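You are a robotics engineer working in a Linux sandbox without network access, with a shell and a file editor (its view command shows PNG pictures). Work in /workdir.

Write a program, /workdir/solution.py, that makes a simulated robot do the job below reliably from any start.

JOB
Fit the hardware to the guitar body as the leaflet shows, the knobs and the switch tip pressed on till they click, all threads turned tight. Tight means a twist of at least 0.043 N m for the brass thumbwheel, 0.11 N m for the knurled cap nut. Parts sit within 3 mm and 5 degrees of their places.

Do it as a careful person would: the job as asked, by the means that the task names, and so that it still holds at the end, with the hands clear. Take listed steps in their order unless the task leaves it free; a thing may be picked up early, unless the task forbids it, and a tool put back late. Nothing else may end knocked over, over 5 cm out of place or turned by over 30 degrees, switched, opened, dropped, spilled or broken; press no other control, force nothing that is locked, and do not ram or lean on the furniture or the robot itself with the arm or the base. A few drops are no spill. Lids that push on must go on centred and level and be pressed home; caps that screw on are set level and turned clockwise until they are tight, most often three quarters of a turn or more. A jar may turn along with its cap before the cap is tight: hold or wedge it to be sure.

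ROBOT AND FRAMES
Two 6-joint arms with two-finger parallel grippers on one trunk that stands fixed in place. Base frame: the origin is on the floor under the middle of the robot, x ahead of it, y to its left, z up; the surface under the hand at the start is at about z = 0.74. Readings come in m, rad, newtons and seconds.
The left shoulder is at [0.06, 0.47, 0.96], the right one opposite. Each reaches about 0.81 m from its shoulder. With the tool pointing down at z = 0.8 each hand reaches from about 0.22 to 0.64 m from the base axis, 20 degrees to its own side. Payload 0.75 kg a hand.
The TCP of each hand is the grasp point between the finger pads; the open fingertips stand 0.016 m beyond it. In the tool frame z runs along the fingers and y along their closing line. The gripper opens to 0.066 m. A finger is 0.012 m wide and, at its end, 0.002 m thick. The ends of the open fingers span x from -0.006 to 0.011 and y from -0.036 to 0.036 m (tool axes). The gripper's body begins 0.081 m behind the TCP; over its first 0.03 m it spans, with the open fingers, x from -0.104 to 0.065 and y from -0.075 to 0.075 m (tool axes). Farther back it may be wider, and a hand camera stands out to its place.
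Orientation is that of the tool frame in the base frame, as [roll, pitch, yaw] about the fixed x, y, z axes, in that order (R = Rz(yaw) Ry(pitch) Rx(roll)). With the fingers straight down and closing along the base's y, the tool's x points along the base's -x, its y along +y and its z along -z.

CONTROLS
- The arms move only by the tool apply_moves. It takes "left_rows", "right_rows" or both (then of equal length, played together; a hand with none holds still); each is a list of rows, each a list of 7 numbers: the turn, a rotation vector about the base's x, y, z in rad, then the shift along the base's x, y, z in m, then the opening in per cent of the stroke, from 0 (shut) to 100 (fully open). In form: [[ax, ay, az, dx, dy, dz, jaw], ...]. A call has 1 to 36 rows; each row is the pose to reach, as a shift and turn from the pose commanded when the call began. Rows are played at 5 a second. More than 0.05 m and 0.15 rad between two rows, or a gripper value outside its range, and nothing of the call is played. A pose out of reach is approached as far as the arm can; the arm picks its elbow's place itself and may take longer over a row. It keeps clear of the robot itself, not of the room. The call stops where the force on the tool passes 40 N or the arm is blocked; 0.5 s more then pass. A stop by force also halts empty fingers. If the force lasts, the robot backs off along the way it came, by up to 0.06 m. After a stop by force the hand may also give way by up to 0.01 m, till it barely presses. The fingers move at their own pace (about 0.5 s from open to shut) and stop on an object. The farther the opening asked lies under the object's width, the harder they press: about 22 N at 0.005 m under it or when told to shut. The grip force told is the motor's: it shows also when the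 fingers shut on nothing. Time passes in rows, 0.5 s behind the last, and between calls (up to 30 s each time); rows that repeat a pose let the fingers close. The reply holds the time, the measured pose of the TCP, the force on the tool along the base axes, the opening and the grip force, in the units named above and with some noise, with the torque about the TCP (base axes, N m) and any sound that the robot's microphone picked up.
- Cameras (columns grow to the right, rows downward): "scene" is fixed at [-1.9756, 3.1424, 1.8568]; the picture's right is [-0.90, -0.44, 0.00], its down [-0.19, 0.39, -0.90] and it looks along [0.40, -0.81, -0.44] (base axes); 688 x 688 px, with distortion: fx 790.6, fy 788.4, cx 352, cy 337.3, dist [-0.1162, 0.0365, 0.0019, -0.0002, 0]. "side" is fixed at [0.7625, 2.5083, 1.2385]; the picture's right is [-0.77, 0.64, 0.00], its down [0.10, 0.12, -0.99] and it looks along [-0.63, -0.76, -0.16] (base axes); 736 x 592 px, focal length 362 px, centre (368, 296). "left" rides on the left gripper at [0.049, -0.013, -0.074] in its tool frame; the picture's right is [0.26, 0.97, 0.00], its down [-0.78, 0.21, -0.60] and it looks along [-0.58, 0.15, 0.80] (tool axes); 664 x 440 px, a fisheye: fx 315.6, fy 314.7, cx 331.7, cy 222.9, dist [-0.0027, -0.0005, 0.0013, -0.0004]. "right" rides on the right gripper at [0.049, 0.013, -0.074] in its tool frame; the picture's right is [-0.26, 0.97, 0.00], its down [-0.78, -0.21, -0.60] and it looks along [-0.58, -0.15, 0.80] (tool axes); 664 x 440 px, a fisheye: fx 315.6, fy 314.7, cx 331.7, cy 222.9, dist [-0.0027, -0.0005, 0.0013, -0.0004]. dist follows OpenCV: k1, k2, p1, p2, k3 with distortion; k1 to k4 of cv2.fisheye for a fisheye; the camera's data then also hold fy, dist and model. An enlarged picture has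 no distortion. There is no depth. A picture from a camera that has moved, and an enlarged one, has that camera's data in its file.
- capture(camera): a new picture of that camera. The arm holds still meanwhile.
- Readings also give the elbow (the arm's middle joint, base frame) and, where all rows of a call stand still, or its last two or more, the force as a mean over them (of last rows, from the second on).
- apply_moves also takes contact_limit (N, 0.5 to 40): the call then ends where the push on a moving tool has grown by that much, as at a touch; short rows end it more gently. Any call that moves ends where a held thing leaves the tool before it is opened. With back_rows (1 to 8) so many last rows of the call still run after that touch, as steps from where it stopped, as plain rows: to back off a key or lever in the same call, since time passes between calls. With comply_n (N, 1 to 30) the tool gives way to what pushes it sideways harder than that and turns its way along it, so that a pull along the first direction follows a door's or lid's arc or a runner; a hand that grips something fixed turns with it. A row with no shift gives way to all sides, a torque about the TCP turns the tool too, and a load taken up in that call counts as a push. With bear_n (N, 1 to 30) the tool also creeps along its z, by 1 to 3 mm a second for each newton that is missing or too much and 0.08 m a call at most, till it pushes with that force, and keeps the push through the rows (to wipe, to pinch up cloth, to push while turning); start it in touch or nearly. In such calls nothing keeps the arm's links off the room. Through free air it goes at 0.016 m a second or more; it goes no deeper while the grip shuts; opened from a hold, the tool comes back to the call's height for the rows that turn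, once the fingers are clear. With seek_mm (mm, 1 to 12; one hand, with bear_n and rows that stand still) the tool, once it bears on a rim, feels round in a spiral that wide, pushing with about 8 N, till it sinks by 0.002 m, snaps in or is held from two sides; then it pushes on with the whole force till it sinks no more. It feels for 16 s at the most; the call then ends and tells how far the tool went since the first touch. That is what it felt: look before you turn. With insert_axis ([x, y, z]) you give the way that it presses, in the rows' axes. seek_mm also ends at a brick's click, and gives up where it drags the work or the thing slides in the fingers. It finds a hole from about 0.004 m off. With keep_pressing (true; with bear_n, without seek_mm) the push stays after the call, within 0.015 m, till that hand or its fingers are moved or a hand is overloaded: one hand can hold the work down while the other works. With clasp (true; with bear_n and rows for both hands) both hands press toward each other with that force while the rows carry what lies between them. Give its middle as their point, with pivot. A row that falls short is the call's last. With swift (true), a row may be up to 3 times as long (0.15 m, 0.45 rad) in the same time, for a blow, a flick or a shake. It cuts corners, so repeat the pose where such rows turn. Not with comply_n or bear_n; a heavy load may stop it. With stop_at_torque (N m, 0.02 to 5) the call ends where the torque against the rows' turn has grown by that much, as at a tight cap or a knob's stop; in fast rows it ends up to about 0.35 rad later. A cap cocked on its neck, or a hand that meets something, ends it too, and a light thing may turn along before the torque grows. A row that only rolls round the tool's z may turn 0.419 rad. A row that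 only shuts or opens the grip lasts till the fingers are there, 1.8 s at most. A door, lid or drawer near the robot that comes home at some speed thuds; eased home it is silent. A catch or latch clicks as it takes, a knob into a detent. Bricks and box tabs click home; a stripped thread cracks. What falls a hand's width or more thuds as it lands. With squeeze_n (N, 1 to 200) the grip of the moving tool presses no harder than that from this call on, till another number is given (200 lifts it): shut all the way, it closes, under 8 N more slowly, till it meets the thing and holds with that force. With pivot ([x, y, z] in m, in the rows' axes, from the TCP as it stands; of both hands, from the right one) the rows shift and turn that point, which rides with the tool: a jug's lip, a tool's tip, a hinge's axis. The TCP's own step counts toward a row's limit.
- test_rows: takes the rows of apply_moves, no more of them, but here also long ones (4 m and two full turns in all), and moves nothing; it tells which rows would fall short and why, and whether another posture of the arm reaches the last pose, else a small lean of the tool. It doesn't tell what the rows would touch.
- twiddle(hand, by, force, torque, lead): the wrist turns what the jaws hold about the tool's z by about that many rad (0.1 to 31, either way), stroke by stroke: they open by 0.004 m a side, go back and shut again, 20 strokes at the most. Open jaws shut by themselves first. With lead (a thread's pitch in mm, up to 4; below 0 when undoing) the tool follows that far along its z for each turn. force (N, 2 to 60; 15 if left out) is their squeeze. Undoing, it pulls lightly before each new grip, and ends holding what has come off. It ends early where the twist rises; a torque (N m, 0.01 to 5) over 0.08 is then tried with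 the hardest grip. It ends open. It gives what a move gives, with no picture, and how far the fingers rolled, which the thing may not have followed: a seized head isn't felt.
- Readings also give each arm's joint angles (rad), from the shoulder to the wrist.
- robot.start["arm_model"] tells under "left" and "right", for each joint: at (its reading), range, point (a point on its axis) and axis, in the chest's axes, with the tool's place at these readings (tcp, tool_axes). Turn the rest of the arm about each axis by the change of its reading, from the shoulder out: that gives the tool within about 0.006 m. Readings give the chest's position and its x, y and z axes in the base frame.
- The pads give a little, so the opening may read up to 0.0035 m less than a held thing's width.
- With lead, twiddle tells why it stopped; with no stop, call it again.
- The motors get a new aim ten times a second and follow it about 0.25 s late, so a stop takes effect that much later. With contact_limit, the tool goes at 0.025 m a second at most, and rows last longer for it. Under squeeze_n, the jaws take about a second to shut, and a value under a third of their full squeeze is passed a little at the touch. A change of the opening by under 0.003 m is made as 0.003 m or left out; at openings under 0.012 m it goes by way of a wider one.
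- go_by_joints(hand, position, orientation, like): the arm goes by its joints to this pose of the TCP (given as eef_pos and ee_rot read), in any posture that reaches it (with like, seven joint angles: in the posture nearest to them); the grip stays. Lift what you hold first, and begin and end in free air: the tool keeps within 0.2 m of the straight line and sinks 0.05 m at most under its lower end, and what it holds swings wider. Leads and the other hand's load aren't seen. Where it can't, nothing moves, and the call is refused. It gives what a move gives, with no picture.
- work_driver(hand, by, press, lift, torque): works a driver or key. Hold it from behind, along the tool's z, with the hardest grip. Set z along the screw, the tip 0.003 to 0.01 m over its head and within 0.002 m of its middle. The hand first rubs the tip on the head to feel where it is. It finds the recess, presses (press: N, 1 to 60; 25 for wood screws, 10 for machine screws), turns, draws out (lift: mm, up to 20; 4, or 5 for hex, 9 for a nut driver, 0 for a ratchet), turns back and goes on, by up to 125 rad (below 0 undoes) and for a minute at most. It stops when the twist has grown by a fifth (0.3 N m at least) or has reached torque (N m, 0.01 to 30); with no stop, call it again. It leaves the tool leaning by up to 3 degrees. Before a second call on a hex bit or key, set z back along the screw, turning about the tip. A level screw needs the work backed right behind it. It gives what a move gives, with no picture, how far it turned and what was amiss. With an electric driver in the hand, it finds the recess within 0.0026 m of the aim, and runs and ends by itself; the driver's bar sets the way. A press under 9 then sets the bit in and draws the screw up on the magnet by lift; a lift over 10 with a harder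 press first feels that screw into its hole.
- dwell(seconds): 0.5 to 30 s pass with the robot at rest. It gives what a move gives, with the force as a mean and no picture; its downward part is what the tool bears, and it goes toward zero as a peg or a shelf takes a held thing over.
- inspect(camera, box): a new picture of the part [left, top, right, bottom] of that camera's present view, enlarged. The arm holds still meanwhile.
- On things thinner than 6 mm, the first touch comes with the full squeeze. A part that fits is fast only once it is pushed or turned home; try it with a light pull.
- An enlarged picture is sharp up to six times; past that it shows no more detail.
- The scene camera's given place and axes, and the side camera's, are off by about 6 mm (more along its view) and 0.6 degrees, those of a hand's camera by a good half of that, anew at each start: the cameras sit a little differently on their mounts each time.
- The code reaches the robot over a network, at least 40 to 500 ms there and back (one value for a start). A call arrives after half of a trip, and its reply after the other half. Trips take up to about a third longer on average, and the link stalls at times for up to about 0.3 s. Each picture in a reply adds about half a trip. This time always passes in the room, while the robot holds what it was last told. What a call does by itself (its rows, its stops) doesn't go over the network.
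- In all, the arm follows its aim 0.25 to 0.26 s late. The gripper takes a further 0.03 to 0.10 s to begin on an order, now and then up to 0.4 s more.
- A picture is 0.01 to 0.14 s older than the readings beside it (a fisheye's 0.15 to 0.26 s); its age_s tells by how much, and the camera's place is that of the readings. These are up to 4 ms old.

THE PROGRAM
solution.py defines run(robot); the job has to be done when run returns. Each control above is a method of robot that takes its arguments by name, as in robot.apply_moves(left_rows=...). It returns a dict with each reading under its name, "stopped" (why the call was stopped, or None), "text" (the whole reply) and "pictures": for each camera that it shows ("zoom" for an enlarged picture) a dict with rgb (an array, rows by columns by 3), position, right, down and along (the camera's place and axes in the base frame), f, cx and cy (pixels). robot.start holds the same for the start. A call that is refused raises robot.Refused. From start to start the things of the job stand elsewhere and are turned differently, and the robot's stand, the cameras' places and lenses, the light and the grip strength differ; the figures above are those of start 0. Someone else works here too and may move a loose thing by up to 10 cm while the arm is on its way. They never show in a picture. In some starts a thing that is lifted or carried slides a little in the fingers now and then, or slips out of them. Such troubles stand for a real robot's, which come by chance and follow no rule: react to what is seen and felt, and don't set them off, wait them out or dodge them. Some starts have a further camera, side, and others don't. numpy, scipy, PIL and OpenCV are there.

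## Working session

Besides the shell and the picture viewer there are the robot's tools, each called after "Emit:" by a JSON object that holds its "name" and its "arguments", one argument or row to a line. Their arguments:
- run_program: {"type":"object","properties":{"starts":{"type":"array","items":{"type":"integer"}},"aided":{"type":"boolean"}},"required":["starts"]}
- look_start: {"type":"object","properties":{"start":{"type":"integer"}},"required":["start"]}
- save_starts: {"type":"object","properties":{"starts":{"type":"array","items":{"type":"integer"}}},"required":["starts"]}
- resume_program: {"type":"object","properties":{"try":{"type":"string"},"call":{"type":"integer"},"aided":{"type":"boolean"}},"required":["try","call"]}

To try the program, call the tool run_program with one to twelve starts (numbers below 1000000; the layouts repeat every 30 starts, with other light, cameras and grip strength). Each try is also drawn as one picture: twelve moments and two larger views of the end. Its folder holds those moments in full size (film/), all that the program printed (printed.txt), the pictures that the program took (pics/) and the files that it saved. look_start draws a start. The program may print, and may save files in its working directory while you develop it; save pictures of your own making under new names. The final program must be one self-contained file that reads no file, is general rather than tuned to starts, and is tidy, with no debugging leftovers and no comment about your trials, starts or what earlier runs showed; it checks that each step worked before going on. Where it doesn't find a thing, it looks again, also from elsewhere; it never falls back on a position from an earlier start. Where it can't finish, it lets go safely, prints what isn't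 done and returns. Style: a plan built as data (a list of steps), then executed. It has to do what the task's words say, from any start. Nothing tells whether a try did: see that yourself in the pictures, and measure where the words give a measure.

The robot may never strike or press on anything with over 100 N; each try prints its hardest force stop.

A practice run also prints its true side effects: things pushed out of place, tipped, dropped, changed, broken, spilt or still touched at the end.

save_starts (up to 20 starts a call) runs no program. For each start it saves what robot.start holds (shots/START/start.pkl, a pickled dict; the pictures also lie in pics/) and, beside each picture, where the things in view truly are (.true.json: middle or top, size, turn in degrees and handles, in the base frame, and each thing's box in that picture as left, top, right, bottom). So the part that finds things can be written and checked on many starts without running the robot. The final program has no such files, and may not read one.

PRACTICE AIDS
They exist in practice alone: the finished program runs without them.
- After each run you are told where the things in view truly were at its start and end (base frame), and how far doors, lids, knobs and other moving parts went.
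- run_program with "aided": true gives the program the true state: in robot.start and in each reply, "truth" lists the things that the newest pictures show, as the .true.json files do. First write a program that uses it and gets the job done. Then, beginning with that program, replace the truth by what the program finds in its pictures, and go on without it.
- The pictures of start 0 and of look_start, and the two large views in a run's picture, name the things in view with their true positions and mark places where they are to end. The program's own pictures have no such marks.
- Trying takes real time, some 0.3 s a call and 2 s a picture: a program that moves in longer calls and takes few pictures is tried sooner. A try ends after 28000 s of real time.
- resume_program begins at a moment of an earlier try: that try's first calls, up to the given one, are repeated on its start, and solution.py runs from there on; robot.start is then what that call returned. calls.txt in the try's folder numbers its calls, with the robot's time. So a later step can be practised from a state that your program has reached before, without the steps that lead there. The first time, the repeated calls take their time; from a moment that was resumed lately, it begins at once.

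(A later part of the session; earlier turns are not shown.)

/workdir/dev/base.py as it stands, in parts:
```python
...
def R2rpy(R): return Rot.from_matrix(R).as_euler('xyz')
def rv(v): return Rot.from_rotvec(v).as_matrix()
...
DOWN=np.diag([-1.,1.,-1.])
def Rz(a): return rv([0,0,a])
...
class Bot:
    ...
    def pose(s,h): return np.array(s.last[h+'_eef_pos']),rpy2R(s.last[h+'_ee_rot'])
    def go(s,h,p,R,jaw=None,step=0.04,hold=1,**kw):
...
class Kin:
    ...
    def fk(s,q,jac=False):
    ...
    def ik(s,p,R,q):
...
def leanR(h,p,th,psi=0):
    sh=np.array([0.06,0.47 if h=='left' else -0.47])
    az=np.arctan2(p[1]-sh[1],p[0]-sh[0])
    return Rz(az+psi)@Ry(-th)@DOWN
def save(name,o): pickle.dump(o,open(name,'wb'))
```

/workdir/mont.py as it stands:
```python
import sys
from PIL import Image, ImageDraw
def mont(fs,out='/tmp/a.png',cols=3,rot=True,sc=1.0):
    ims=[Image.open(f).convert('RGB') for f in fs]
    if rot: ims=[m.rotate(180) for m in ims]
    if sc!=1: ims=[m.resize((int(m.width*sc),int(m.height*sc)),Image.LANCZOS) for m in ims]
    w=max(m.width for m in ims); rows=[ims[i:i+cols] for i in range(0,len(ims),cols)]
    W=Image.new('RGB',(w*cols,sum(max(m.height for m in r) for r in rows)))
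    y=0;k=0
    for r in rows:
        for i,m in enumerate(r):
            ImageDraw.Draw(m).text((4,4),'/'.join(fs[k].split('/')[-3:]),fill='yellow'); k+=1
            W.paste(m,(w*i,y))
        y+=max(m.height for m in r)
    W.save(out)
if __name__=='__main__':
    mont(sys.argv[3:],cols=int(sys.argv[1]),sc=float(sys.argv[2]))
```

View /tmp/a.png

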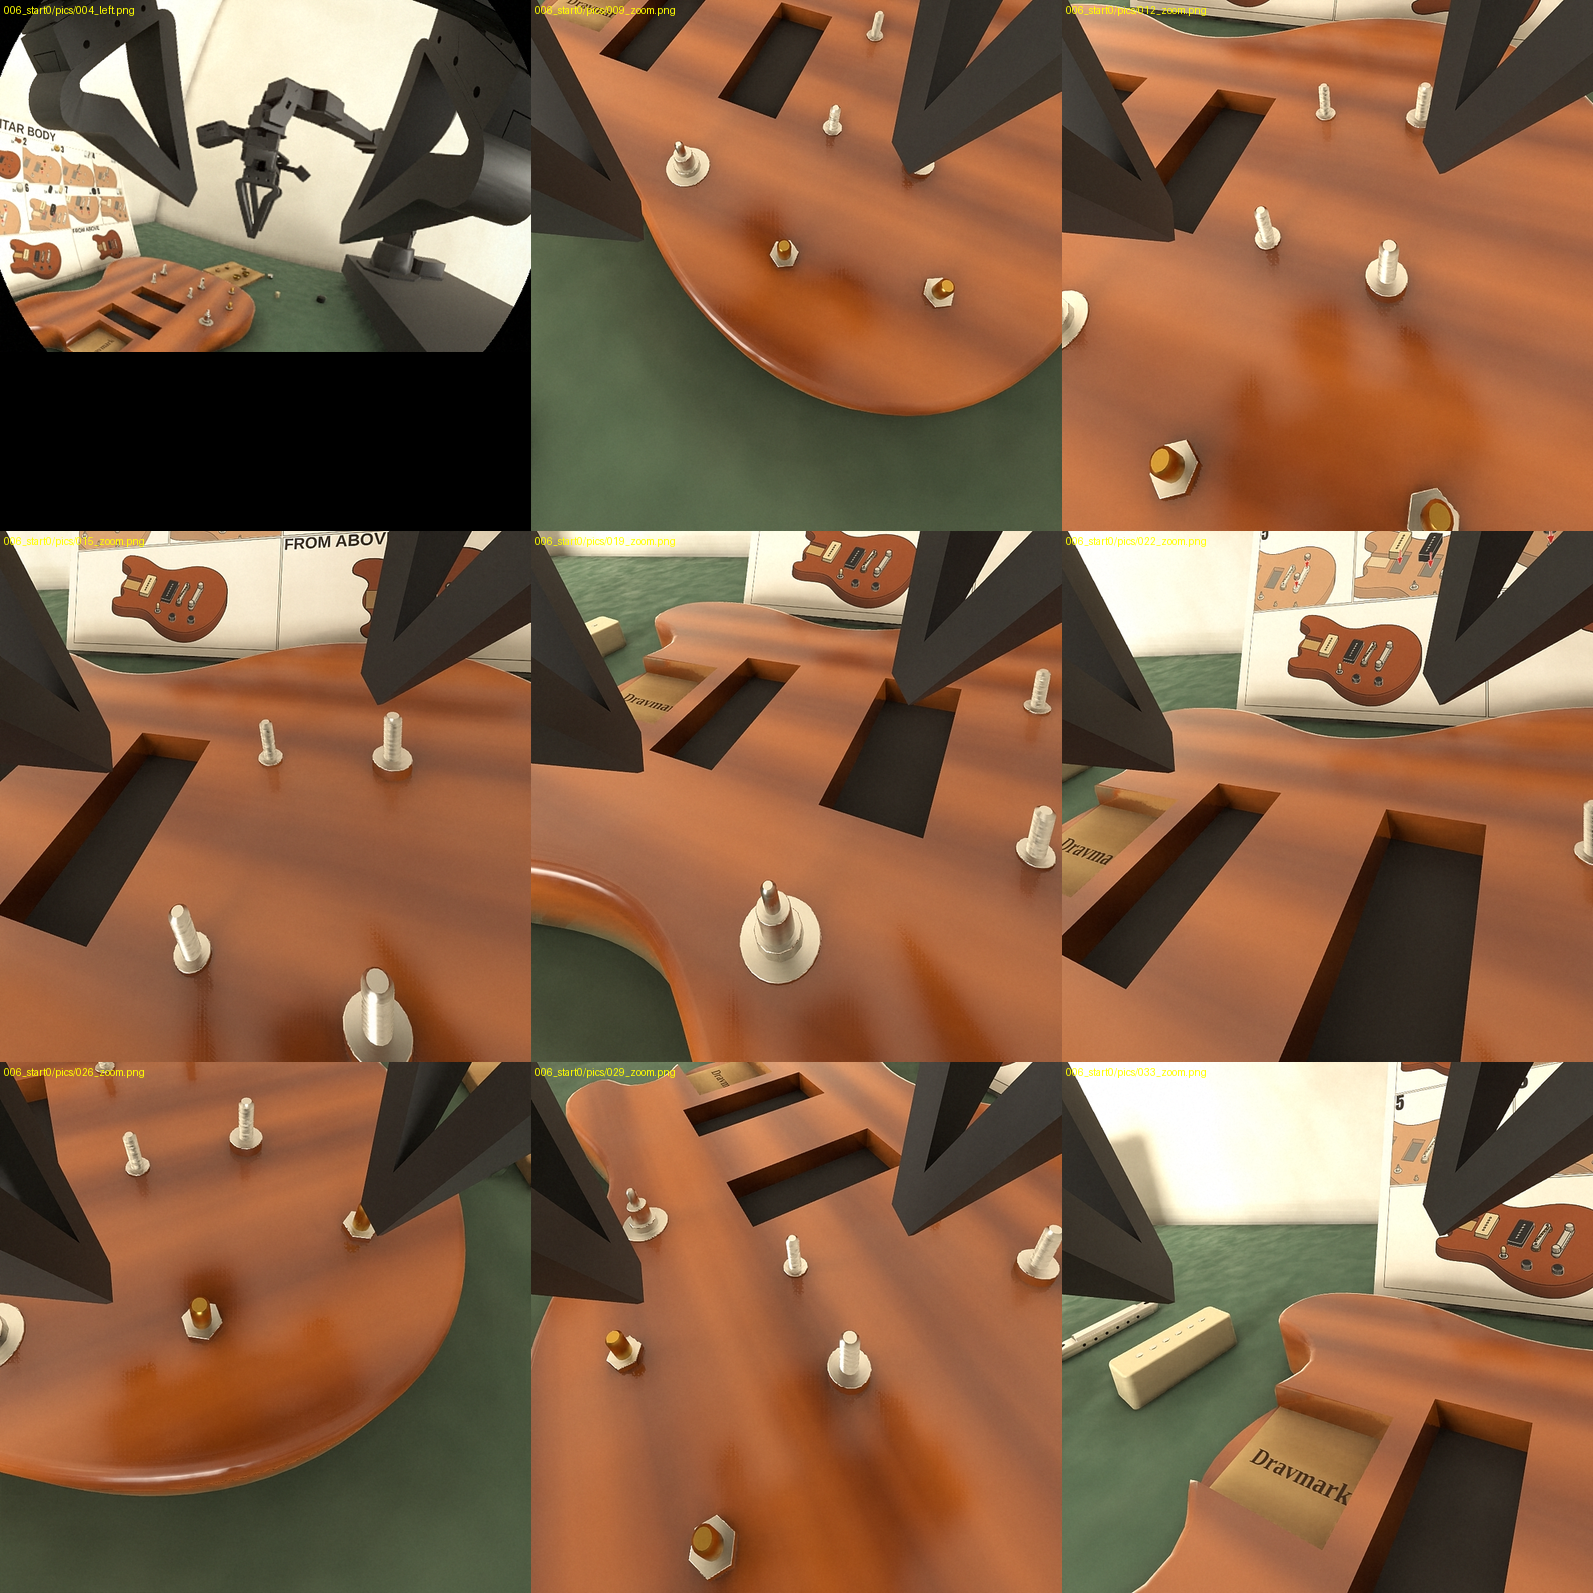

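```bash
cd /workdir; cat >> dev/base.py <<'E'
def proj(pic,P):
    P=np.atleast_2d(P)-pic['position']
    c=np.stack([P@pic['right'],P@pic['down'],P@pic['along']],1)
    if pic.get('model')=='fisheye':
        r=np.hypot(c[:,0],c[:,1]); t=np.arctan2(r,c[:,2]); k=pic['dist']
        td=t*(1+k[0]*t**2+k[1]*t**4+k[2]*t**6+k[3]*t**8)/np.maximum(r,1e-9)
        return np.stack([pic['f']*c[:,0]*td+pic['cx'],pic['fy']*c[:,1]*td+pic['cy']],1)
    return np.stack([pic['f']*c[:,0]/c[:,2]+pic['cx'],pic['f']*c[:,1]/c[:,2]+pic['cy']],1)
E
cat > dev/e1.py <<'E'
def run(robot):
    b=Bot(robot); L=[]
    T={}
    for t in robot.start['truth']: T.setdefault(t['name'],[]).append(t)
    def look(h,name,i=0,dz=0.05,half=70,th=0.0,psi=0):
        c=np.array(T[name][i]['centre'])
        D=np.hypot(c[0]-0.06,abs(c[1])-0.47)
        th=max(th,np.arcsin(np.clip((D-0.56)/0.2,0,1)))
        R=leanR(h,c,th,psi)
        p=c+[0,0,dz]-Rz(0)@(R@np.array([-0.02,0,0]))*[1,1,0]
        b.go(h,p+[0,0,0.05],R)
        b.go(h,p+[0,0,0.01],R)
        r=robot.capture(camera=h); L.append(r)
        u=proj(r['pictures'][h],c)[0]
        u=np.clip(u,[half,half],[664-half,440-half])
        r=robot.inspect(camera=h,box=[int(u[0]-half),int(u[1]-half),int(u[0]+half),int(u[1]+half)]); L.append(r)
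        b.go(h,p+[0,0,0.1],R)
    if robot.start['left_eef_pos'][2]>1.0:
        look('right','brass thumbwheel',0,th=0.5)
        look('right','knurled cap nut',0,dz=0.055)
        look('right','knurled cap nut',1,th=0.5)
        look('right','switch tip',0,th=0.5)
        look('right','control knob',1,th=0.5)
    else:
        look('left','bridge',half=130)
        look('left','stop tailpiece',half=130)
        look('left','cream pickup',half=130,dz=0.07)
        look('left','black pickup',half=130,dz=0.07)
        look('left','bridge',half=130,th=0.6,psi=0.5)
    save('log.pkl',L)
E
cat dev/base.py dev/e1.py > solution.py
```

```text
(no output)
```

Emit:
{"name": "run_program", "arguments": {
  "starts": [0,2,10,9],
  "aided": true
}}

```text
start 0: the program ran to its end; ended at 32 s after 25 calls; force stops 0; side effects: none; picture: runs/007_start0/film.png
truly, at the start (base frame, m): cream pickup middle [0.628, 0.224, 0.753], turned -101.0 degrees; black pickup middle [0.517, 0.315, 0.753], turned -168.0 degrees; bridge middle [0.338, 0.093, 0.747], turned -95.0 degrees; stop tailpiece middle [0.641, 0.348, 0.747], turned -99.0 degrees; brass thumbwheel middle [0.493, -0.351, 0.759], turned 71.0 degrees; brass thumbwheel middle [0.478, -0.393, 0.759], turned 71.0 degrees; knurled cap nut middle [0.504, -0.31, 0.747], turned 20.0 degrees; knurled cap nut middle [0.413, -0.457, 0.747], turned 167.0 degrees; control knob middle [0.345, -0.047, 0.748], turned -85.0 degrees; control knob middle [0.268, -0.365, 0.748], turned 123.0 degrees; switch tip middle [0.383, -0.33, 0.748], turned -128.0 degrees; peg board middle [0.507, -0.403, 0.75], turned -109.0 degrees; guitar body middle [0.568, -0.064, 0.773], turned -90.0 degrees
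truly, at the end (base frame, m): cream pickup middle [0.628, 0.224, 0.753], turned -101.0 degrees; black pickup middle [0.517, 0.315, 0.753], turned -168.0 degrees; bridge middle [0.338, 0.093, 0.747], turned -95.0 degrees; stop tailpiece middle [0.641, 0.348, 0.747], turned -99.0 degrees; brass thumbwheel middle [0.493, -0.351, 0.759], turned 71.0 degrees; brass thumbwheel middle [0.478, -0.393, 0.759], turned 71.0 degrees; knurled cap nut middle [0.504, -0.31, 0.747], turned 20.0 degrees; knurled cap nut middle [0.413, -0.457, 0.747], turned 167.0 degrees; control knob middle [0.345, -0.047, 0.748], turned -85.0 degrees; control knob middle [0.268, -0.365, 0.748], turned 123.0 degrees; switch tip middle [0.383, -0.33, 0.748], turned -128.0 degrees; peg board middle [0.507, -0.403, 0.75], turned -109.0 degrees; guitar body middle [0.568, -0.064, 0.773], turned -90.0 degrees
go left [0.3261 0.1091 0.847 ] err [-4.1  1.7 -1.5] [0.02 1.62 0.  ] None [2.9, -3.8, -1.6] [] t 2.5
go left [0.3261 0.1091 0.807 ] err [-1.4 -0.3 10.2] [-1.09  0.8  -0.02] None [-0.8, 0.0, 1.2] [] t 3.8
go left [0.3261 0.1091 0.897 ] err [-5.1  3.7 -4.7] [ 0.27  2.16 -0.28] None [0.2, -1.3, -2.3] [] t 6.3
go left [0.6217 0.3521 0.847 ] err [-6.3  2.2  2.6] [-1.13  0.84 -0.53] None [-5.6, 1.0, 0.2] [] t 9.3
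go left [0.6217 0.3521 0.807 ] err [-2.3  1.2  6. ] [-1.36  0.3  -0.39] None [1.2, -0.9, 1.5] [] t 10.8
go left [0.6217 0.3521 0.897 ] err [ -6.8   1.5 -14.7] [-0.98  2.33 -0.66] None [0.4, -0.2, -2.7] [] t 13.3
go left [0.6105 0.2316 0.873 ] err [-0.7 -0.8  3.9] [-1.04  0.72 -0.43] None [-1.5, 0.5, 0.8] [] t 15.1
go left [0.6105 0.2316 0.833 ] err [-1.5 -0.2  6.1] [-1.    0.52 -0.34] None [0.1, -0.4, 1.3] [] t 16.5
go left [0.6105 0.2316 0.923 ] err [ -4.7   0.8 -15.7] [-0.24  2.56 -0.64] None [1.0, 0.3, -1.8] [] t 19.0
go left [0.4981 0.3214 0.873 ] err [-4.4 -1.8 -2.7] [-0.87  1.45 -0.42] None [4.8, -1.8, -0.8] [] t 20.8
go left [0.4981 0.3214 0.833 ] err [-2.3 -1.8  8.8] [-1.3   0.02 -0.38] None [0.6, 0.1, 0.8] [] t 22.4
go left [0.4981 0.3214 0.923 ] err [-6.1 -1.2 -5.7] [-0.81  1.98 -0.47] None [0.1, 1.1, -1.0] [] t 24.9
go left [0.323 0.1   0.847] err [-0.2  3.9  8.2] [-0.88 -0.16 -0.75] None [-0.6, 0.6, 0.9] [] t 27.8
go left [0.323 0.1   0.807] err [-0.5  4.   8.6] [-0.84 -0.18 -0.54] None [0.1, -0.9, 0.8] [] t 29.2
go left [0.323 0.1   0.897] err [-3.4  8.5 -5.4] [ 0.65  0.77 -0.23] None [0.3, 0.0, -3.3] [] t 31.7

start 2: the program ran to its end; ended at 24 s after 25 calls; force stops 0; side effects: none; picture: runs/007_start2/film.png
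truly, at the start (base frame, m): cream pickup middle [0.556, 0.294, 0.753], turned 72.0 degrees; black pickup middle [0.411, 0.407, 0.753], turned 43.0 degrees; bridge middle [0.609, 0.378, 0.747], turned -112.0 degrees; stop tailpiece middle [0.704, 0.432, 0.747], turned -28.0 degrees; brass thumbwheel middle [0.462, -0.292, 0.759], turned 96.0 degrees; brass thumbwheel middle [0.467, -0.337, 0.759], turned 96.0 degrees; knurled cap nut middle [0.439, -0.408, 0.749], turned -86.0 degrees; knurled cap nut middle [0.683, -0.329, 0.747], turned 115.0 degrees; control knob middle [0.461, -0.506, 0.748], turned -10.0 degrees; control knob middle [0.617, -0.252, 0.748], turned 91.0 degrees; switch tip middle [0.634, -0.431, 0.748], turned 148.0 degrees; peg board middle [0.497, -0.333, 0.75], turned -84.0 degrees; guitar body middle [0.568, -0.014, 0.773], turned -90.0 degrees
truly, at the end (base frame, m): cream pickup middle [0.556, 0.294, 0.753], turned 72.0 degrees; black pickup middle [0.411, 0.407, 0.753], turned 43.0 degrees; bridge middle [0.609, 0.378, 0.747], turned -112.0 degrees; stop tailpiece middle [0.704, 0.432, 0.747], turned -28.0 degrees; brass thumbwheel middle [0.467, -0.337, 0.759], turned 96.0 degrees; knurled cap nut middle [0.439, -0.408, 0.749], turned -86.0 degrees; knurled cap nut middle [0.683, -0.329, 0.747], turned 115.0 degrees; control knob middle [0.461, -0.506, 0.748], turned -10.0 degrees; control knob middle [0.617, -0.252, 0.748], turned 91.0 degrees; switch tip middle [0.634, -0.431, 0.748], turned 148.0 degrees; peg board middle [0.497, -0.333, 0.75], turned -84.0 degrees; guitar body middle [0.568, -0.014, 0.773], turned -90.0 degrees; leaflet middle [0.841, -0.017, 0.873], turned -91.0 degrees
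go right [ 0.446  -0.2991  0.859 ] err [-3.   0.9  3.3] [ 0.44 -0.18  0.4 ] None [0.6, -0.4, 1.4] [] t 2.1
go right [ 0.446  -0.2991  0.819 ] err [-2.8  1.1  3.4] [ 0.44 -0.3   0.48] None [0.6, 0.7, 2.1] [] t 3.3
go right [ 0.446  -0.2991  0.909 ] err [-6.4 -1.2 -9.7] [-0.26  1.27  0.65] None [0.4, -0.7, -2.2] [] t 5.0
go right [ 0.4193 -0.4112  0.854 ] err [-5.6  0.5  1.1] [0.43 0.07 0.31] None [-3.6, -0.3, 0.1] [] t 6.6
go right [ 0.4193 -0.4112  0.814 ] err [-1.6  1.1  4.3] [ 0.48 -0.56  0.31] None [0.2, 0.4, 0.6] [] t 7.8
go right [ 0.4193 -0.4112  0.904 ] err [-6.2  0.4 -6.3] [0.31 1.15 0.31] None [0.3, 0.5, -2.2] [] t 9.6
go right [ 0.6659 -0.3329  0.847 ] err [-4.8 -2.6 -6.3] [ 0.14  0.91 -0.05] None [-4.3, -1.1, -0.2] [] t 11.8
go right [ 0.6659 -0.3329  0.807 ] err [-2.  -1.8 -0.5] [ 0.34  0.02 -0.1 ] None [0.9, 0.1, 1.2] [] t 13.0
go right [ 0.6659 -0.3329  0.897 ] err [ -5.9  -2.4 -23.2] [-0.15  2.2   0.06] None [-0.1, -0.7, -2.0] [] t 14.7
go right [ 0.6165 -0.4322  0.848 ] err [ -6.7   1.4 -12.5] [0.54 1.47 0.04] None [4.2, 0.5, -2.3] [] t 16.3
go right [ 0.6165 -0.4322  0.808 ] err [-3.2  2.  -0.2] [ 0.64 -0.01  0.27] None [1.2, 0.6, 0.7] [] t 17.5
go right [ 0.6165 -0.4322  0.898 ] err [ -7.8   1.  -18.8] [0.26 1.86 0.3 ] None [0.9, -0.6, -2.0] [] t 19.2
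go right [ 0.6007 -0.2584  0.848 ] err [-8.  -1.5 -4. ] [-0.01  0.8   0.3 ] None [-4.1, -1.7, 1.1] [] t 21.0
go right [ 0.6007 -0.2584  0.808 ] err [-5.  -0.2  1.1] [0.28 0.05 0.3 ] None [0.5, 0.4, 0.8] [] t 22.2
go right [ 0.6007 -0.2584  0.898 ] err [ -8.3  -1.9 -21.1] [-0.59  1.99  0.3 ] None [-0.2, 0.0, -2.4] [] t 24.0

start 10: the program ran to its end; ended at 25 s after 25 calls; force stops 0; side effects: none; picture: runs/007_start10/film.png
truly, at the start (base frame, m): cream pickup middle [0.353, 0.121, 0.753], turned 176.0 degrees; black pickup middle [0.477, 0.247, 0.753], turned -63.0 degrees; bridge middle [0.516, 0.383, 0.747], turned -74.0 degrees; stop tailpiece middle [0.607, 0.316, 0.747], turned 177.0 degrees; brass thumbwheel middle [0.509, -0.28, 0.759], turned 86.0 degrees; brass thumbwheel middle [0.505, -0.325, 0.759], turned 86.0 degrees; knurled cap nut middle [0.538, -0.417, 0.749], turned -91.0 degrees; knurled cap nut middle [0.654, -0.342, 0.747], turned -142.0 degrees; control knob middle [0.694, -0.39, 0.748], turned -127.0 degrees; control knob middle [0.296, -0.421, 0.748], turned 179.0 degrees; switch tip middle [0.623, -0.387, 0.745], turned -158.0 degrees; guitar body middle [0.568, -0.014, 0.773], turned -90.0 degrees; peg board middle [0.535, -0.327, 0.75], turned -94.0 degrees
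truly, at the end (base frame, m): cream pickup middle [0.353, 0.121, 0.753], turned 176.0 degrees; black pickup middle [0.477, 0.247, 0.753], turned -63.0 degrees; bridge middle [0.516, 0.383, 0.747], turned -74.0 degrees; stop tailpiece middle [0.607, 0.316, 0.747], turned 177.0 degrees; brass thumbwheel middle [0.509, -0.28, 0.759], turned 86.0 degrees; brass thumbwheel middle [0.505, -0.325, 0.759], turned 86.0 degrees; knurled cap nut middle [0.538, -0.417, 0.749], turned -91.0 degrees; knurled cap nut middle [0.654, -0.342, 0.747], turned -142.0 degrees; control knob middle [0.694, -0.39, 0.748], turned -127.0 degrees; control knob middle [0.296, -0.421, 0.748], turned 179.0 degrees; switch tip middle [0.623, -0.387, 0.745], turned -158.0 degrees; pickup cover middle [0.4, 0.7, 0.752], turned -93.0 degrees; peg board middle [0.535, -0.327, 0.75], turned -94.0 degrees; wound coil middle [0.31, 0.705, 0.747], turned -86.0 degrees; guitar body middle [0.568, -0.014, 0.773], turned -90.0 degrees
go left [0.4964 0.3867 0.847 ] err [-5.4  0.1  5.1] [-0.99  0.83  0.23] None [-3.1, 0.1, 0.8] [] t 2.9
go left [0.4964 0.3867 0.807 ] err [-0.9 -0.7  9.2] [-1.08  0.03 -0.01] None [0.6, 0.8, 1.8] [] t 4.0
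go left [0.4964 0.3867 0.897 ] err [-6.4  0.3 -4.1] [-0.91  2.1  -0.27] None [-0.1, 0.7, -2.1] [] t 5.7
go left [0.5878 0.3214 0.847 ] err [-4.5 -0.5  4. ] [-1.01  0.78  0.29] None [-5.7, 1.8, 1.2] [] t 7.4
go left [0.5878 0.3214 0.807 ] err [-1.3 -1.8  7.7] [-1.26  0.07  0.28] None [1.8, 0.4, 1.7] [] t 8.6
go left [0.5878 0.3214 0.897 ] err [ -5.6  -0.4 -12.5] [-0.65  2.46  0.13] None [0.4, -0.1, -2.2] [] t 10.3
go left [0.3401 0.1363 0.873 ] err [-0.  -0.7  0.1] [-0.45  1.61 -0.12] None [2.3, -2.8, -0.3] [] t 12.7
go left [0.3401 0.1363 0.833 ] err [-0.1 -0.8  7.7] [-1.08  0.93 -0.01] None [0.7, -0.8, 1.5] [] t 13.8
go left [0.3401 0.1363 0.923 ] err [-2.5  2.4 -6.5] [ 0.44  2.43 -0.21] None [0.2, -1.1, -1.6] [] t 15.5
go left [0.4594 0.2564 0.873 ] err [-3.2  2.   3.5] [-0.95  0.96  0.03] None [-2.8, 2.1, 0.2] [] t 17.3
go left [0.4594 0.2564 0.833 ] err [ 0.3 -0.1  9.3] [-1.23  0.2  -0.03] None [-0.2, 0.3, 1.5] [] t 18.5
go left [0.4594 0.2564 0.923 ] err [-2.4  1.9 -5.8] [-0.43  2.18 -0.24] None [-0.7, 0.0, -2.6] [] t 20.1
go left [0.5003 0.3779 0.847 ] err [-1.9 -2.7  8.3] [-0.73 -0.9  -1.01] None [0.6, -0.5, 1.5] [] t 22.5
go left [0.5003 0.3779 0.807 ] err [-0.7 -2.8 10. ] [-0.82 -0.93 -0.79] None [0.6, -0.9, 1.1] [] t 23.7
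go left [0.5003 0.3779 0.897 ] err [-6.4  1.  -3.8] [-0.22  0.95 -0.57] None [-0.7, -0.3, -2.1] [] t 25.3

start 9: the program ran to its end; ended at 24 s after 25 calls; force stops 0; side effects: none; picture: runs/007_start9/film.png
truly, at the start (base frame, m): cream pickup middle [0.559, 0.275, 0.753], turned -138.0 degrees; black pickup middle [0.552, 0.414, 0.753], turned -14.0 degrees; bridge middle [0.458, 0.269, 0.747], turned -73.0 degrees; stop tailpiece middle [0.676, 0.412, 0.747], turned -72.0 degrees; brass thumbwheel middle [0.44, -0.296, 0.759], turned 87.0 degrees; brass thumbwheel middle [0.438, -0.341, 0.759], turned 87.0 degrees; knurled cap nut middle [0.585, -0.327, 0.747], turned 133.0 degrees; knurled cap nut middle [0.635, -0.46, 0.747], turned 128.0 degrees; control knob middle [0.635, -0.412, 0.748], turned 151.0 degrees; control knob middle [0.595, -0.267, 0.748], turned 25.0 degrees; switch tip middle [0.376, -0.253, 0.748], turned -114.0 degrees; peg board middle [0.468, -0.343, 0.75], turned -93.0 degrees; guitar body middle [0.568, -0.014, 0.773], turned -90.0 degrees
truly, at the end (base frame, m): cream pickup middle [0.559, 0.275, 0.753], turned -138.0 degrees; black pickup middle [0.552, 0.414, 0.753], turned -14.0 degrees; bridge middle [0.458, 0.269, 0.747], turned -73.0 degrees; stop tailpiece middle [0.676, 0.412, 0.747], turned -72.0 degrees; brass thumbwheel middle [0.44, -0.296, 0.759], turned 87.0 degrees; brass thumbwheel middle [0.438, -0.341, 0.759], turned 87.0 degrees; knurled cap nut middle [0.585, -0.327, 0.747], turned 133.0 degrees; knurled cap nut middle [0.635, -0.46, 0.747], turned 128.0 degrees; control knob middle [0.635, -0.412, 0.748], turned 151.0 degrees; control knob middle [0.595, -0.267,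 0.748], turned 25.0 degrees; switch tip middle [0.376, -0.253, 0.748], turned -114.0 degrees; peg board middle [0.468, -0.343, 0.75], turned -93.0 degrees; guitar body middle [0.568, -0.014, 0.773], turned -90.0 degrees; leaflet middle [0.841, -0.01, 0.873], turned -90.0 degrees
go right [ 0.424  -0.3033  0.859 ] err [-1.3  1.   2.8] [ 0.54 -0.38  0.14] None [0.0, 0.6, 2.0] [] t 1.9
go right [ 0.424  -0.3033  0.819 ] err [-1.4  0.4  2.6] [ 0.54 -0.38  0.08] None [0.9, 0.6, 1.8] [] t 3.0
go right [ 0.424  -0.3033  0.909 ] err [-5.3 -1.2 -7.4] [-0.15  1.    0.22] None [1.5, 0.5, -2.4] [] t 4.6
go right [ 0.5657 -0.3323  0.852 ] err [-4.4 -0.  -2.8] [0.61 0.29 0.55] None [-4.9, -0.6, -0.4] [] t 6.3
go right [ 0.5657 -0.3323  0.812 ] err [-2.2 -0.   1.8] [ 0.56 -0.38  0.15] None [-0.2, -0.7, 1.3] [] t 7.5
go right [ 0.5657 -0.3323  0.902 ] err [ -6.3  -1.4 -16.7] [-0.06  1.65  0.26] None [0.6, 0.3, -1.8] [] t 9.1
go right [ 0.6175 -0.4603  0.847 ] err [-1.9 -1.6 -8.5] [0.27 0.86 0.16] None [3.2, -0.2, 0.3] [] t 10.7
go right [ 0.6175 -0.4603  0.807 ] err [-1.  -1.6  1.4] [ 0.28 -0.17  0.05] None [1.0, -0.1, 1.5] [] t 11.8
go right [ 0.6175 -0.4603  0.897 ] err [ -5.5  -1.6 -18.8] [0.15 1.84 0.22] None [-0.3, -0.2, -1.2] [] t 13.4
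go right [ 0.3615 -0.2629  0.848 ] err [ 0.1 -3.4 -2. ] [ 0.1   0.62 -0.06] None [2.4, 0.8, -0.2] [] t 16.2
go right [ 0.3615 -0.2629  0.808 ] err [ 0.7 -0.6  4.5] [ 0.41 -0.28  0.03] None [0.8, 0.9, 2.1] [] t 17.5
go right [ 0.3615 -0.2629  0.898 ] err [-4.2 -2.9 -5. ] [-0.29  0.91  0.6 ] None [-0.6, -0.4, -2.0] [] t 19.1
go right [ 0.5786 -0.2732  0.848 ] err [-6.6 -2.1 -5.7] [0.06 0.76 0.58] None [-4.1, -1.2, 0.4] [] t 21.1
go right [ 0.5786 -0.2732  0.808 ] err [-1.8 -0.4  0.8] [0.54 0.08 0.35] None [-0.4, 0.2, 1.5] [] t 22.3
go right [ 0.5786 -0.2732  0.898 ] err [ -7.1  -2.3 -17.5] [-0.15  1.9   0.39] None [0.7, -0.1, -2.1] [] t 23.9
```

```bash
cd /workdir; ls -la --time-style=full-iso runs/*/solution.py runs/*/log.pkl
```

```text
-rw-r--r-- 1 agent agent     2091 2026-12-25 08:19:09.359451411 +0000 runs/004_start0/solution.py
-rw-r--r-- 1 agent agent     1964 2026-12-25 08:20:49.955644021 +0000 runs/005_start0/solution.py
-rw-r--r-- 1 agent agent 18478703 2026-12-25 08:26:17.881367427 +0000 runs/006_start0/log.pkl
-rw-r--r-- 1 agent agent     3814 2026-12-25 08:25:06.044398892 +0000 runs/006_start0/solution.py
-rw-r--r-- 1 agent agent 11021470 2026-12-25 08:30:59.745379240 +0000 runs/007_start0/log.pkl
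-rw-r--r-- 1 agent agent     4555 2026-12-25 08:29:50.153463168 +0000 runs/007_start0/solution.py
-rw-r--r-- 1 agent agent 11021662 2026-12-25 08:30:53.161378964 +0000 runs/007_start10/log.pkl
-rw-r--r-- 1 agent agent     4555 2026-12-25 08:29:51.260079668 +0000 runs/007_start10/solution.py
-rw-r--r-- 1 agent agent 11020071 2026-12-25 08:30:50.297378844 +0000 runs/007_start2/log.pkl
-rw-r--r-- 1 agent agent     4555 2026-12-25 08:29:50.590769083 +0000 runs/007_start2/solution.py
-rw-r--r-- 1 agent agent 11019341 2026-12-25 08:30:51.793378907 +0000 runs/007_start9/log.pkl
-rw-r--r-- 1 agent agent     4555 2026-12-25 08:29:52.277240096 +0000 runs/007_start9/solution.py
```

```bash
cd /workdir; python3 mont.py 4 0.72 $(ls runs/007_start0/pics/*zoom.png) $(ls runs/007_start2/pics/*zoom.png) $(ls runs/007_start9/pics/*zoom.png)  $(ls runs/007_start10/pics/*zoom.png | head -1)
```

```text
(no output)
```

View /tmp/a.png

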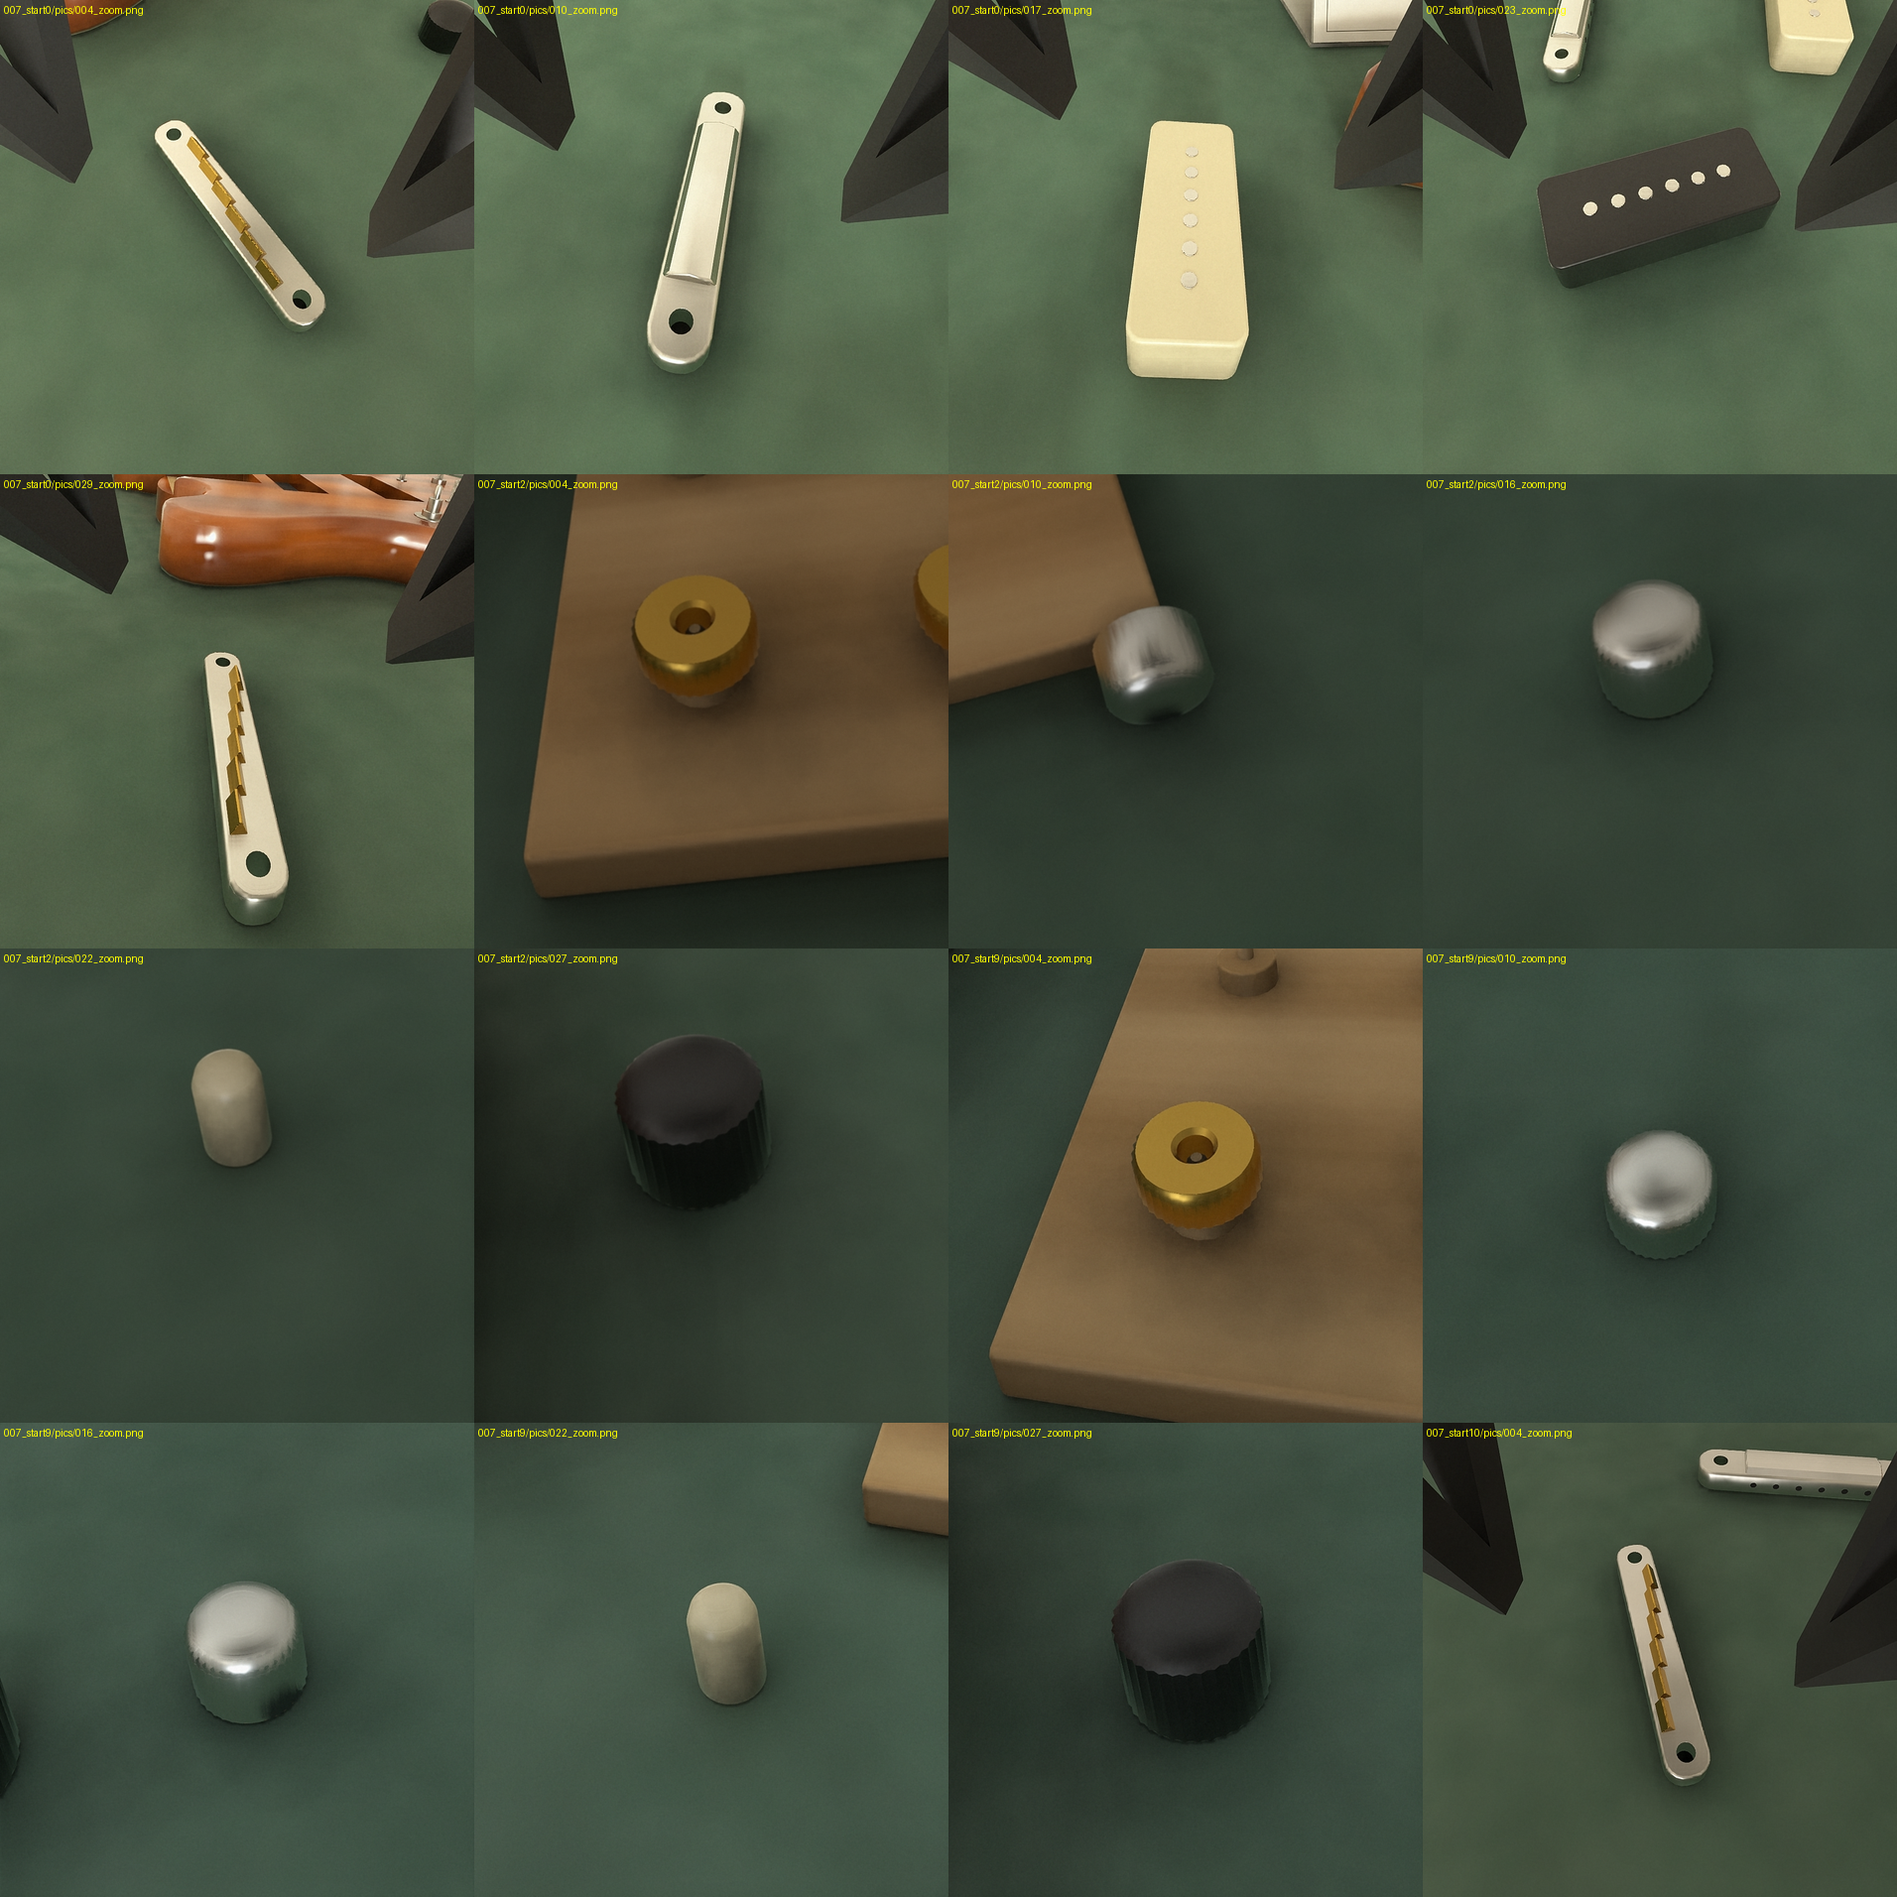

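```bash
cd /workdir; cat > ba0.py <<'E'
exec(open('/workdir/dev/base.py').read())
import json
from scipy.optimize import least_squares
def load(f):
    p=json.load(open(f.replace('.png','.json')))
    for k in('position','right','down','along'): p[k]=np.array(p[k])
    p['rgb']=cv2.imread(f)[:,:,::-1].copy(); return p
obs={
'009':(531,0,dict(bFL=(777,9),bFR=(830,17),bNR=(774,118),bNL=(719,97),nNL=(601,54),nNR=(647,70),pNb=(832,128),pNt=(835,107),pFb=(875,34),pFt=(879,13),swb=(688,167),swt=(680,143),k1t=(784,245),k2t=(947,286))),
'012':(1062,0,dict(bFL=(1219,89),bFR=(1275,98),bNR=(1193,232),nFR=(1147,77),pNb=(1268,238),pNt=(1261,210),pFb=(1326,114),pFt=(1324,86),sNb=(1386,278),sNt=(1388,246),sFb=(1419,118),sFt=(1424,86),k1t=(1161,460),k2t=(1438,516))),
'015':(0,531,dict(bFL=(143,733),bFR=(210,741),bNR=(86,946),pNb=(192,953),pNt=(178,911),pFb=(270,758),pFt=(265,722),sFb=(392,758),sFt=(392,716),sNt=(376,979))),
'019':(531,531,dict(nFL=(750,658),nFR=(800,665),nNR=(711,770),nNL=(650,750),bFL=(888,679),bFR=(961,689),bNR=(923,838),bNL=(819,804),pFb=(1038,705),pFt=(1043,672),pNb=(1036,851),pNt=(1043,811),swb=(780,939),swt=(768,884))),
'022':(1062,531,dict(nFL=(1220,784),nFR=(1280,793),nNR=(1126,989),bFL=(1387,810),bFR=(1486,825))),
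'026':(0,1062,dict(pNb=(137,1165),pNt=(130,1135),sNb=(246,1138),sNt=(246,1102),k1t=(199,1304))),
'029':(531,1062,dict(nFL=(803,1072),nFR=(824,1093),nNR=(699,1136),nNL=(683,1110),bFL=(867,1128),bNR=(752,1226),bNL=(727,1181),pNb=(795,1267),pNt=(792,1238),sNb=(849,1368),sNt=(850,1337),swb=(645,1224),swt=(630,1190),k1t=(613,1337),k2t=(705,1537),sFb=(1038,1264),sFt=(1054,1230))),
}
pics={k:load(f'runs/006_start0/pics/{k}_zoom.png') for k in obs}
def model(g):
    cw,cl,yb,yn,px,py,ph,sx,sy,sh,sb,wx,wy,wh,k1x,k1y,k2x,k2y,kh=g
    M={}
    for c,y in(('b',yb),('n',yn)):
        M[c+'FL']=[cl,y+cw,0];M[c+'FR']=[cl,y-cw,0];M[c+'NL']=[-cl,y+cw,0];M[c+'NR']=[-cl,y-cw,0]
    M['pNb']=[-px,py,0.001];M['pFb']=[px,py,0.001];M['pNt']=[-px,py,ph];M['pFt']=[px,py,ph]
    M['sNb']=[-sx,sy,sb];M['sFb']=[sx,sy,sb];M['sNt']=[-sx,sy,sh];M['sFt']=[sx,sy,sh]
    M['swb']=[wx,wy,0.001];M['swt']=[wx,wy,wh];M['k1t']=[k1x,k1y,kh];M['k2t']=[k2x,k2y,kh]
    return M
g0=np.array([.0185,.044,0,.08,.037,-.05,.018,.041,-.09,.022,.003,-.08,.02,.021,-.1,-.04,-.1,-.09,.012])
def cam(p,d):
    q=dict(p);R=rv(d[3:]);q['position']=p['position']+d[:3]
    for k in('right','down','along'):q[k]=R@p[k]
    return q
def res(x,show=False):
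    g=x[:19];o=np.r_[x[19:21],0.785];M=model(g);r=[(g[4]-0.037)*1e6,(g[2])*1e5]
    for i,(k,(x0,y0,pts)) in enumerate(obs.items()):
        d=x[21+6*i:27+6*i];c=cam(pics[k],d)
        for n,(u,v) in pts.items():
            e=proj(c,o+M[n])[0]-[663.5-(u+.5-x0)/.8,663.5-(v+.5-y0)/.8]
            r+=list(e)
            if show and np.abs(e).max()>2: print(k,n,e.round(1))
        r+=list(d[:3]/0.02)+list(d[3:]/0.2)
    return np.array(r)
x=np.r_[g0,0.568,-0.06,np.zeros(6*len(obs))]
s=least_squares(res,x,x_scale=0.01);x=s.x
res(x,True)
print('rms',np.sqrt(np.mean(s.fun**2)))
print(dict(zip('cw,cl,yb,yn,px,py,ph,sx,sy,sh,sb,wx,wy,wh,k1x,k1y,k2x,k2y,kh'.split(','),(x[:19]*1000).round(1).tolist())),x[19:21])
for i,k in enumerate(obs):
    d=x[21+6*i:27+6*i];print(k,pics[k]['position'],(d[:3]*1000).round(1),np.degrees(d[3:]).round(2))
pickle.dump((x,list(obs)),open('ba0.pkl','wb'))
E
python3 ba0.py
```

```text
009 bFL [-5.3  5.9]
009 nNR [ 0.5 -2.1]
009 pFb [ 1.9 -2.3]
019 pNt [-2.   0.5]
029 nFL [ 4.4 -0.1]
rms 0.9902061222129996
{'cw': 17.3, 'cl': 43.0, 'yb': 0.0, 'yn': 82.9, 'px': 37.0, 'py': -47.2, 'ph': 18.1, 'sx': 41.0, 'sy': -92.7, 'sh': 23.1, 'sb': 3.8, 'wx': -87.8, 'wy': 8.9, 'wh': 23.5, 'k1x': -107.6, 'k1y': -51.0, 'k2x': -95.7, 'k2y': -114.5, 'kh': 12.5} [ 0.56931157 -0.07795068]
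009 [ 0.413  -0.1524  0.9641] [-2.2  0.3  1.1] [ 1.33  0.91 -0.45]
012 [ 0.4586 -0.1792  0.9189] [-0.1  1.6  3.9] [ 0.7   1.58 -0.65]
015 [ 0.4861 -0.173   0.8978] [-0.5 -0.6  1.7] [ 1.11  0.98 -0.93]
019 [ 0.4337 -0.1093  0.9009] [ 1.6 -2.6  0.9] [ 0.98  1.3  -0.49]
022 [ 0.4827 -0.1082  0.8908] [ 1.3 -1.7  1.5] [ 0.47  1.24 -1.03]
026 [ 0.411  -0.1231  0.9062] [0.3 2.4 3.8] [ 0.47  1.58 -0.58]
029 [ 0.4937 -0.2206  0.9208] [-0.5  0.5  3.6] [ 1.18  1.37 -0.33]
```

```bash
cd /workdir; cat > dev/e1.py <<'E'
def run(robot):
    b=Bot(robot); L=[]
    h='right'
    K=Kin(robot.start['arm_model'][h],np.array(robot.start['chest position']))
    b.go('left',[0.33,0.35,1.0],DOWN)
    p=np.array([0.50,-0.13,0.87]);R=leanR(h,p,0.1,-0.5)
    r=robot.go_by_joints(hand=h,position=p.tolist(),orientation=R2rpy(R).tolist())
    print(r['text'])
    b.last=r; b.cmd[h]=(p,R)
    q0,e=K.ik(p,R,K.at); print(q0,e)
    def rec(q,pic=False):
        a,A=b.pose(h); qm,_=K.ik(a,A,q)
        qr=np.array(b.last[h+'_joint angles'])[[0,1,3,4,5,6]]
        print('cmd',np.round(1000*(q-q0)).astype(int),'lag',np.round(1000*(qm-q),1),'ikdiff',np.round(1000*(qr-qm),1),b.last[h+'_ft_force'],b.last[h+'_torque'])
        d=dict(q=q,r=b.last)
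        if pic: d['z']=robot.inspect(camera=h,box=[160,0,500,340])
        L.append(d)
    def gq(q,jaw=None,hold=1,pic=False):
        a,A=K.fk(q); b.go(h,a,A,jaw=jaw,hold=hold); rec(q,pic)
    rec(q0,True)
    s=np.array([1,1,-1,1,1,1.])
    A=np.array([.05,.05,.08,.1,.1,.1])
    gq(q0+s*A,pic=True)
    for f in [0.8,0.6,0.4,0.2,0.0]: gq(q0+s*A*f,pic=f in(0.6,0.0))
    gq(q0,hold=5)
    gq(q0-s*A*0.5,pic=True)
    for f in [-0.4,-0.3,-0.2,-0.1,0,0.1,0.2]: gq(q0+s*A*f,pic=f in(0.0,))
    s=np.array([1,-1,-1,-1,1,-1.])
    gq(q0+s*A,pic=True); gq(q0,pic=True); gq(q0-s*A*0.3); gq(q0,pic=True)
    for j in (100,60,30,10,0):
        gq(q0,jaw=j,hold=4); print(j,b.last[h+'_gripper_width'],b.last[h+'_finger_force'])
        L[-1]['c']=robot.capture(camera=h)
        if j in(30,0,100): L[-1]['z']=robot.inspect(camera=h,box=[200,40,480,320])
    save('log.pkl',L)
E
cat dev/base.py dev/e1.py > solution.py
```

```text
(no output)
```

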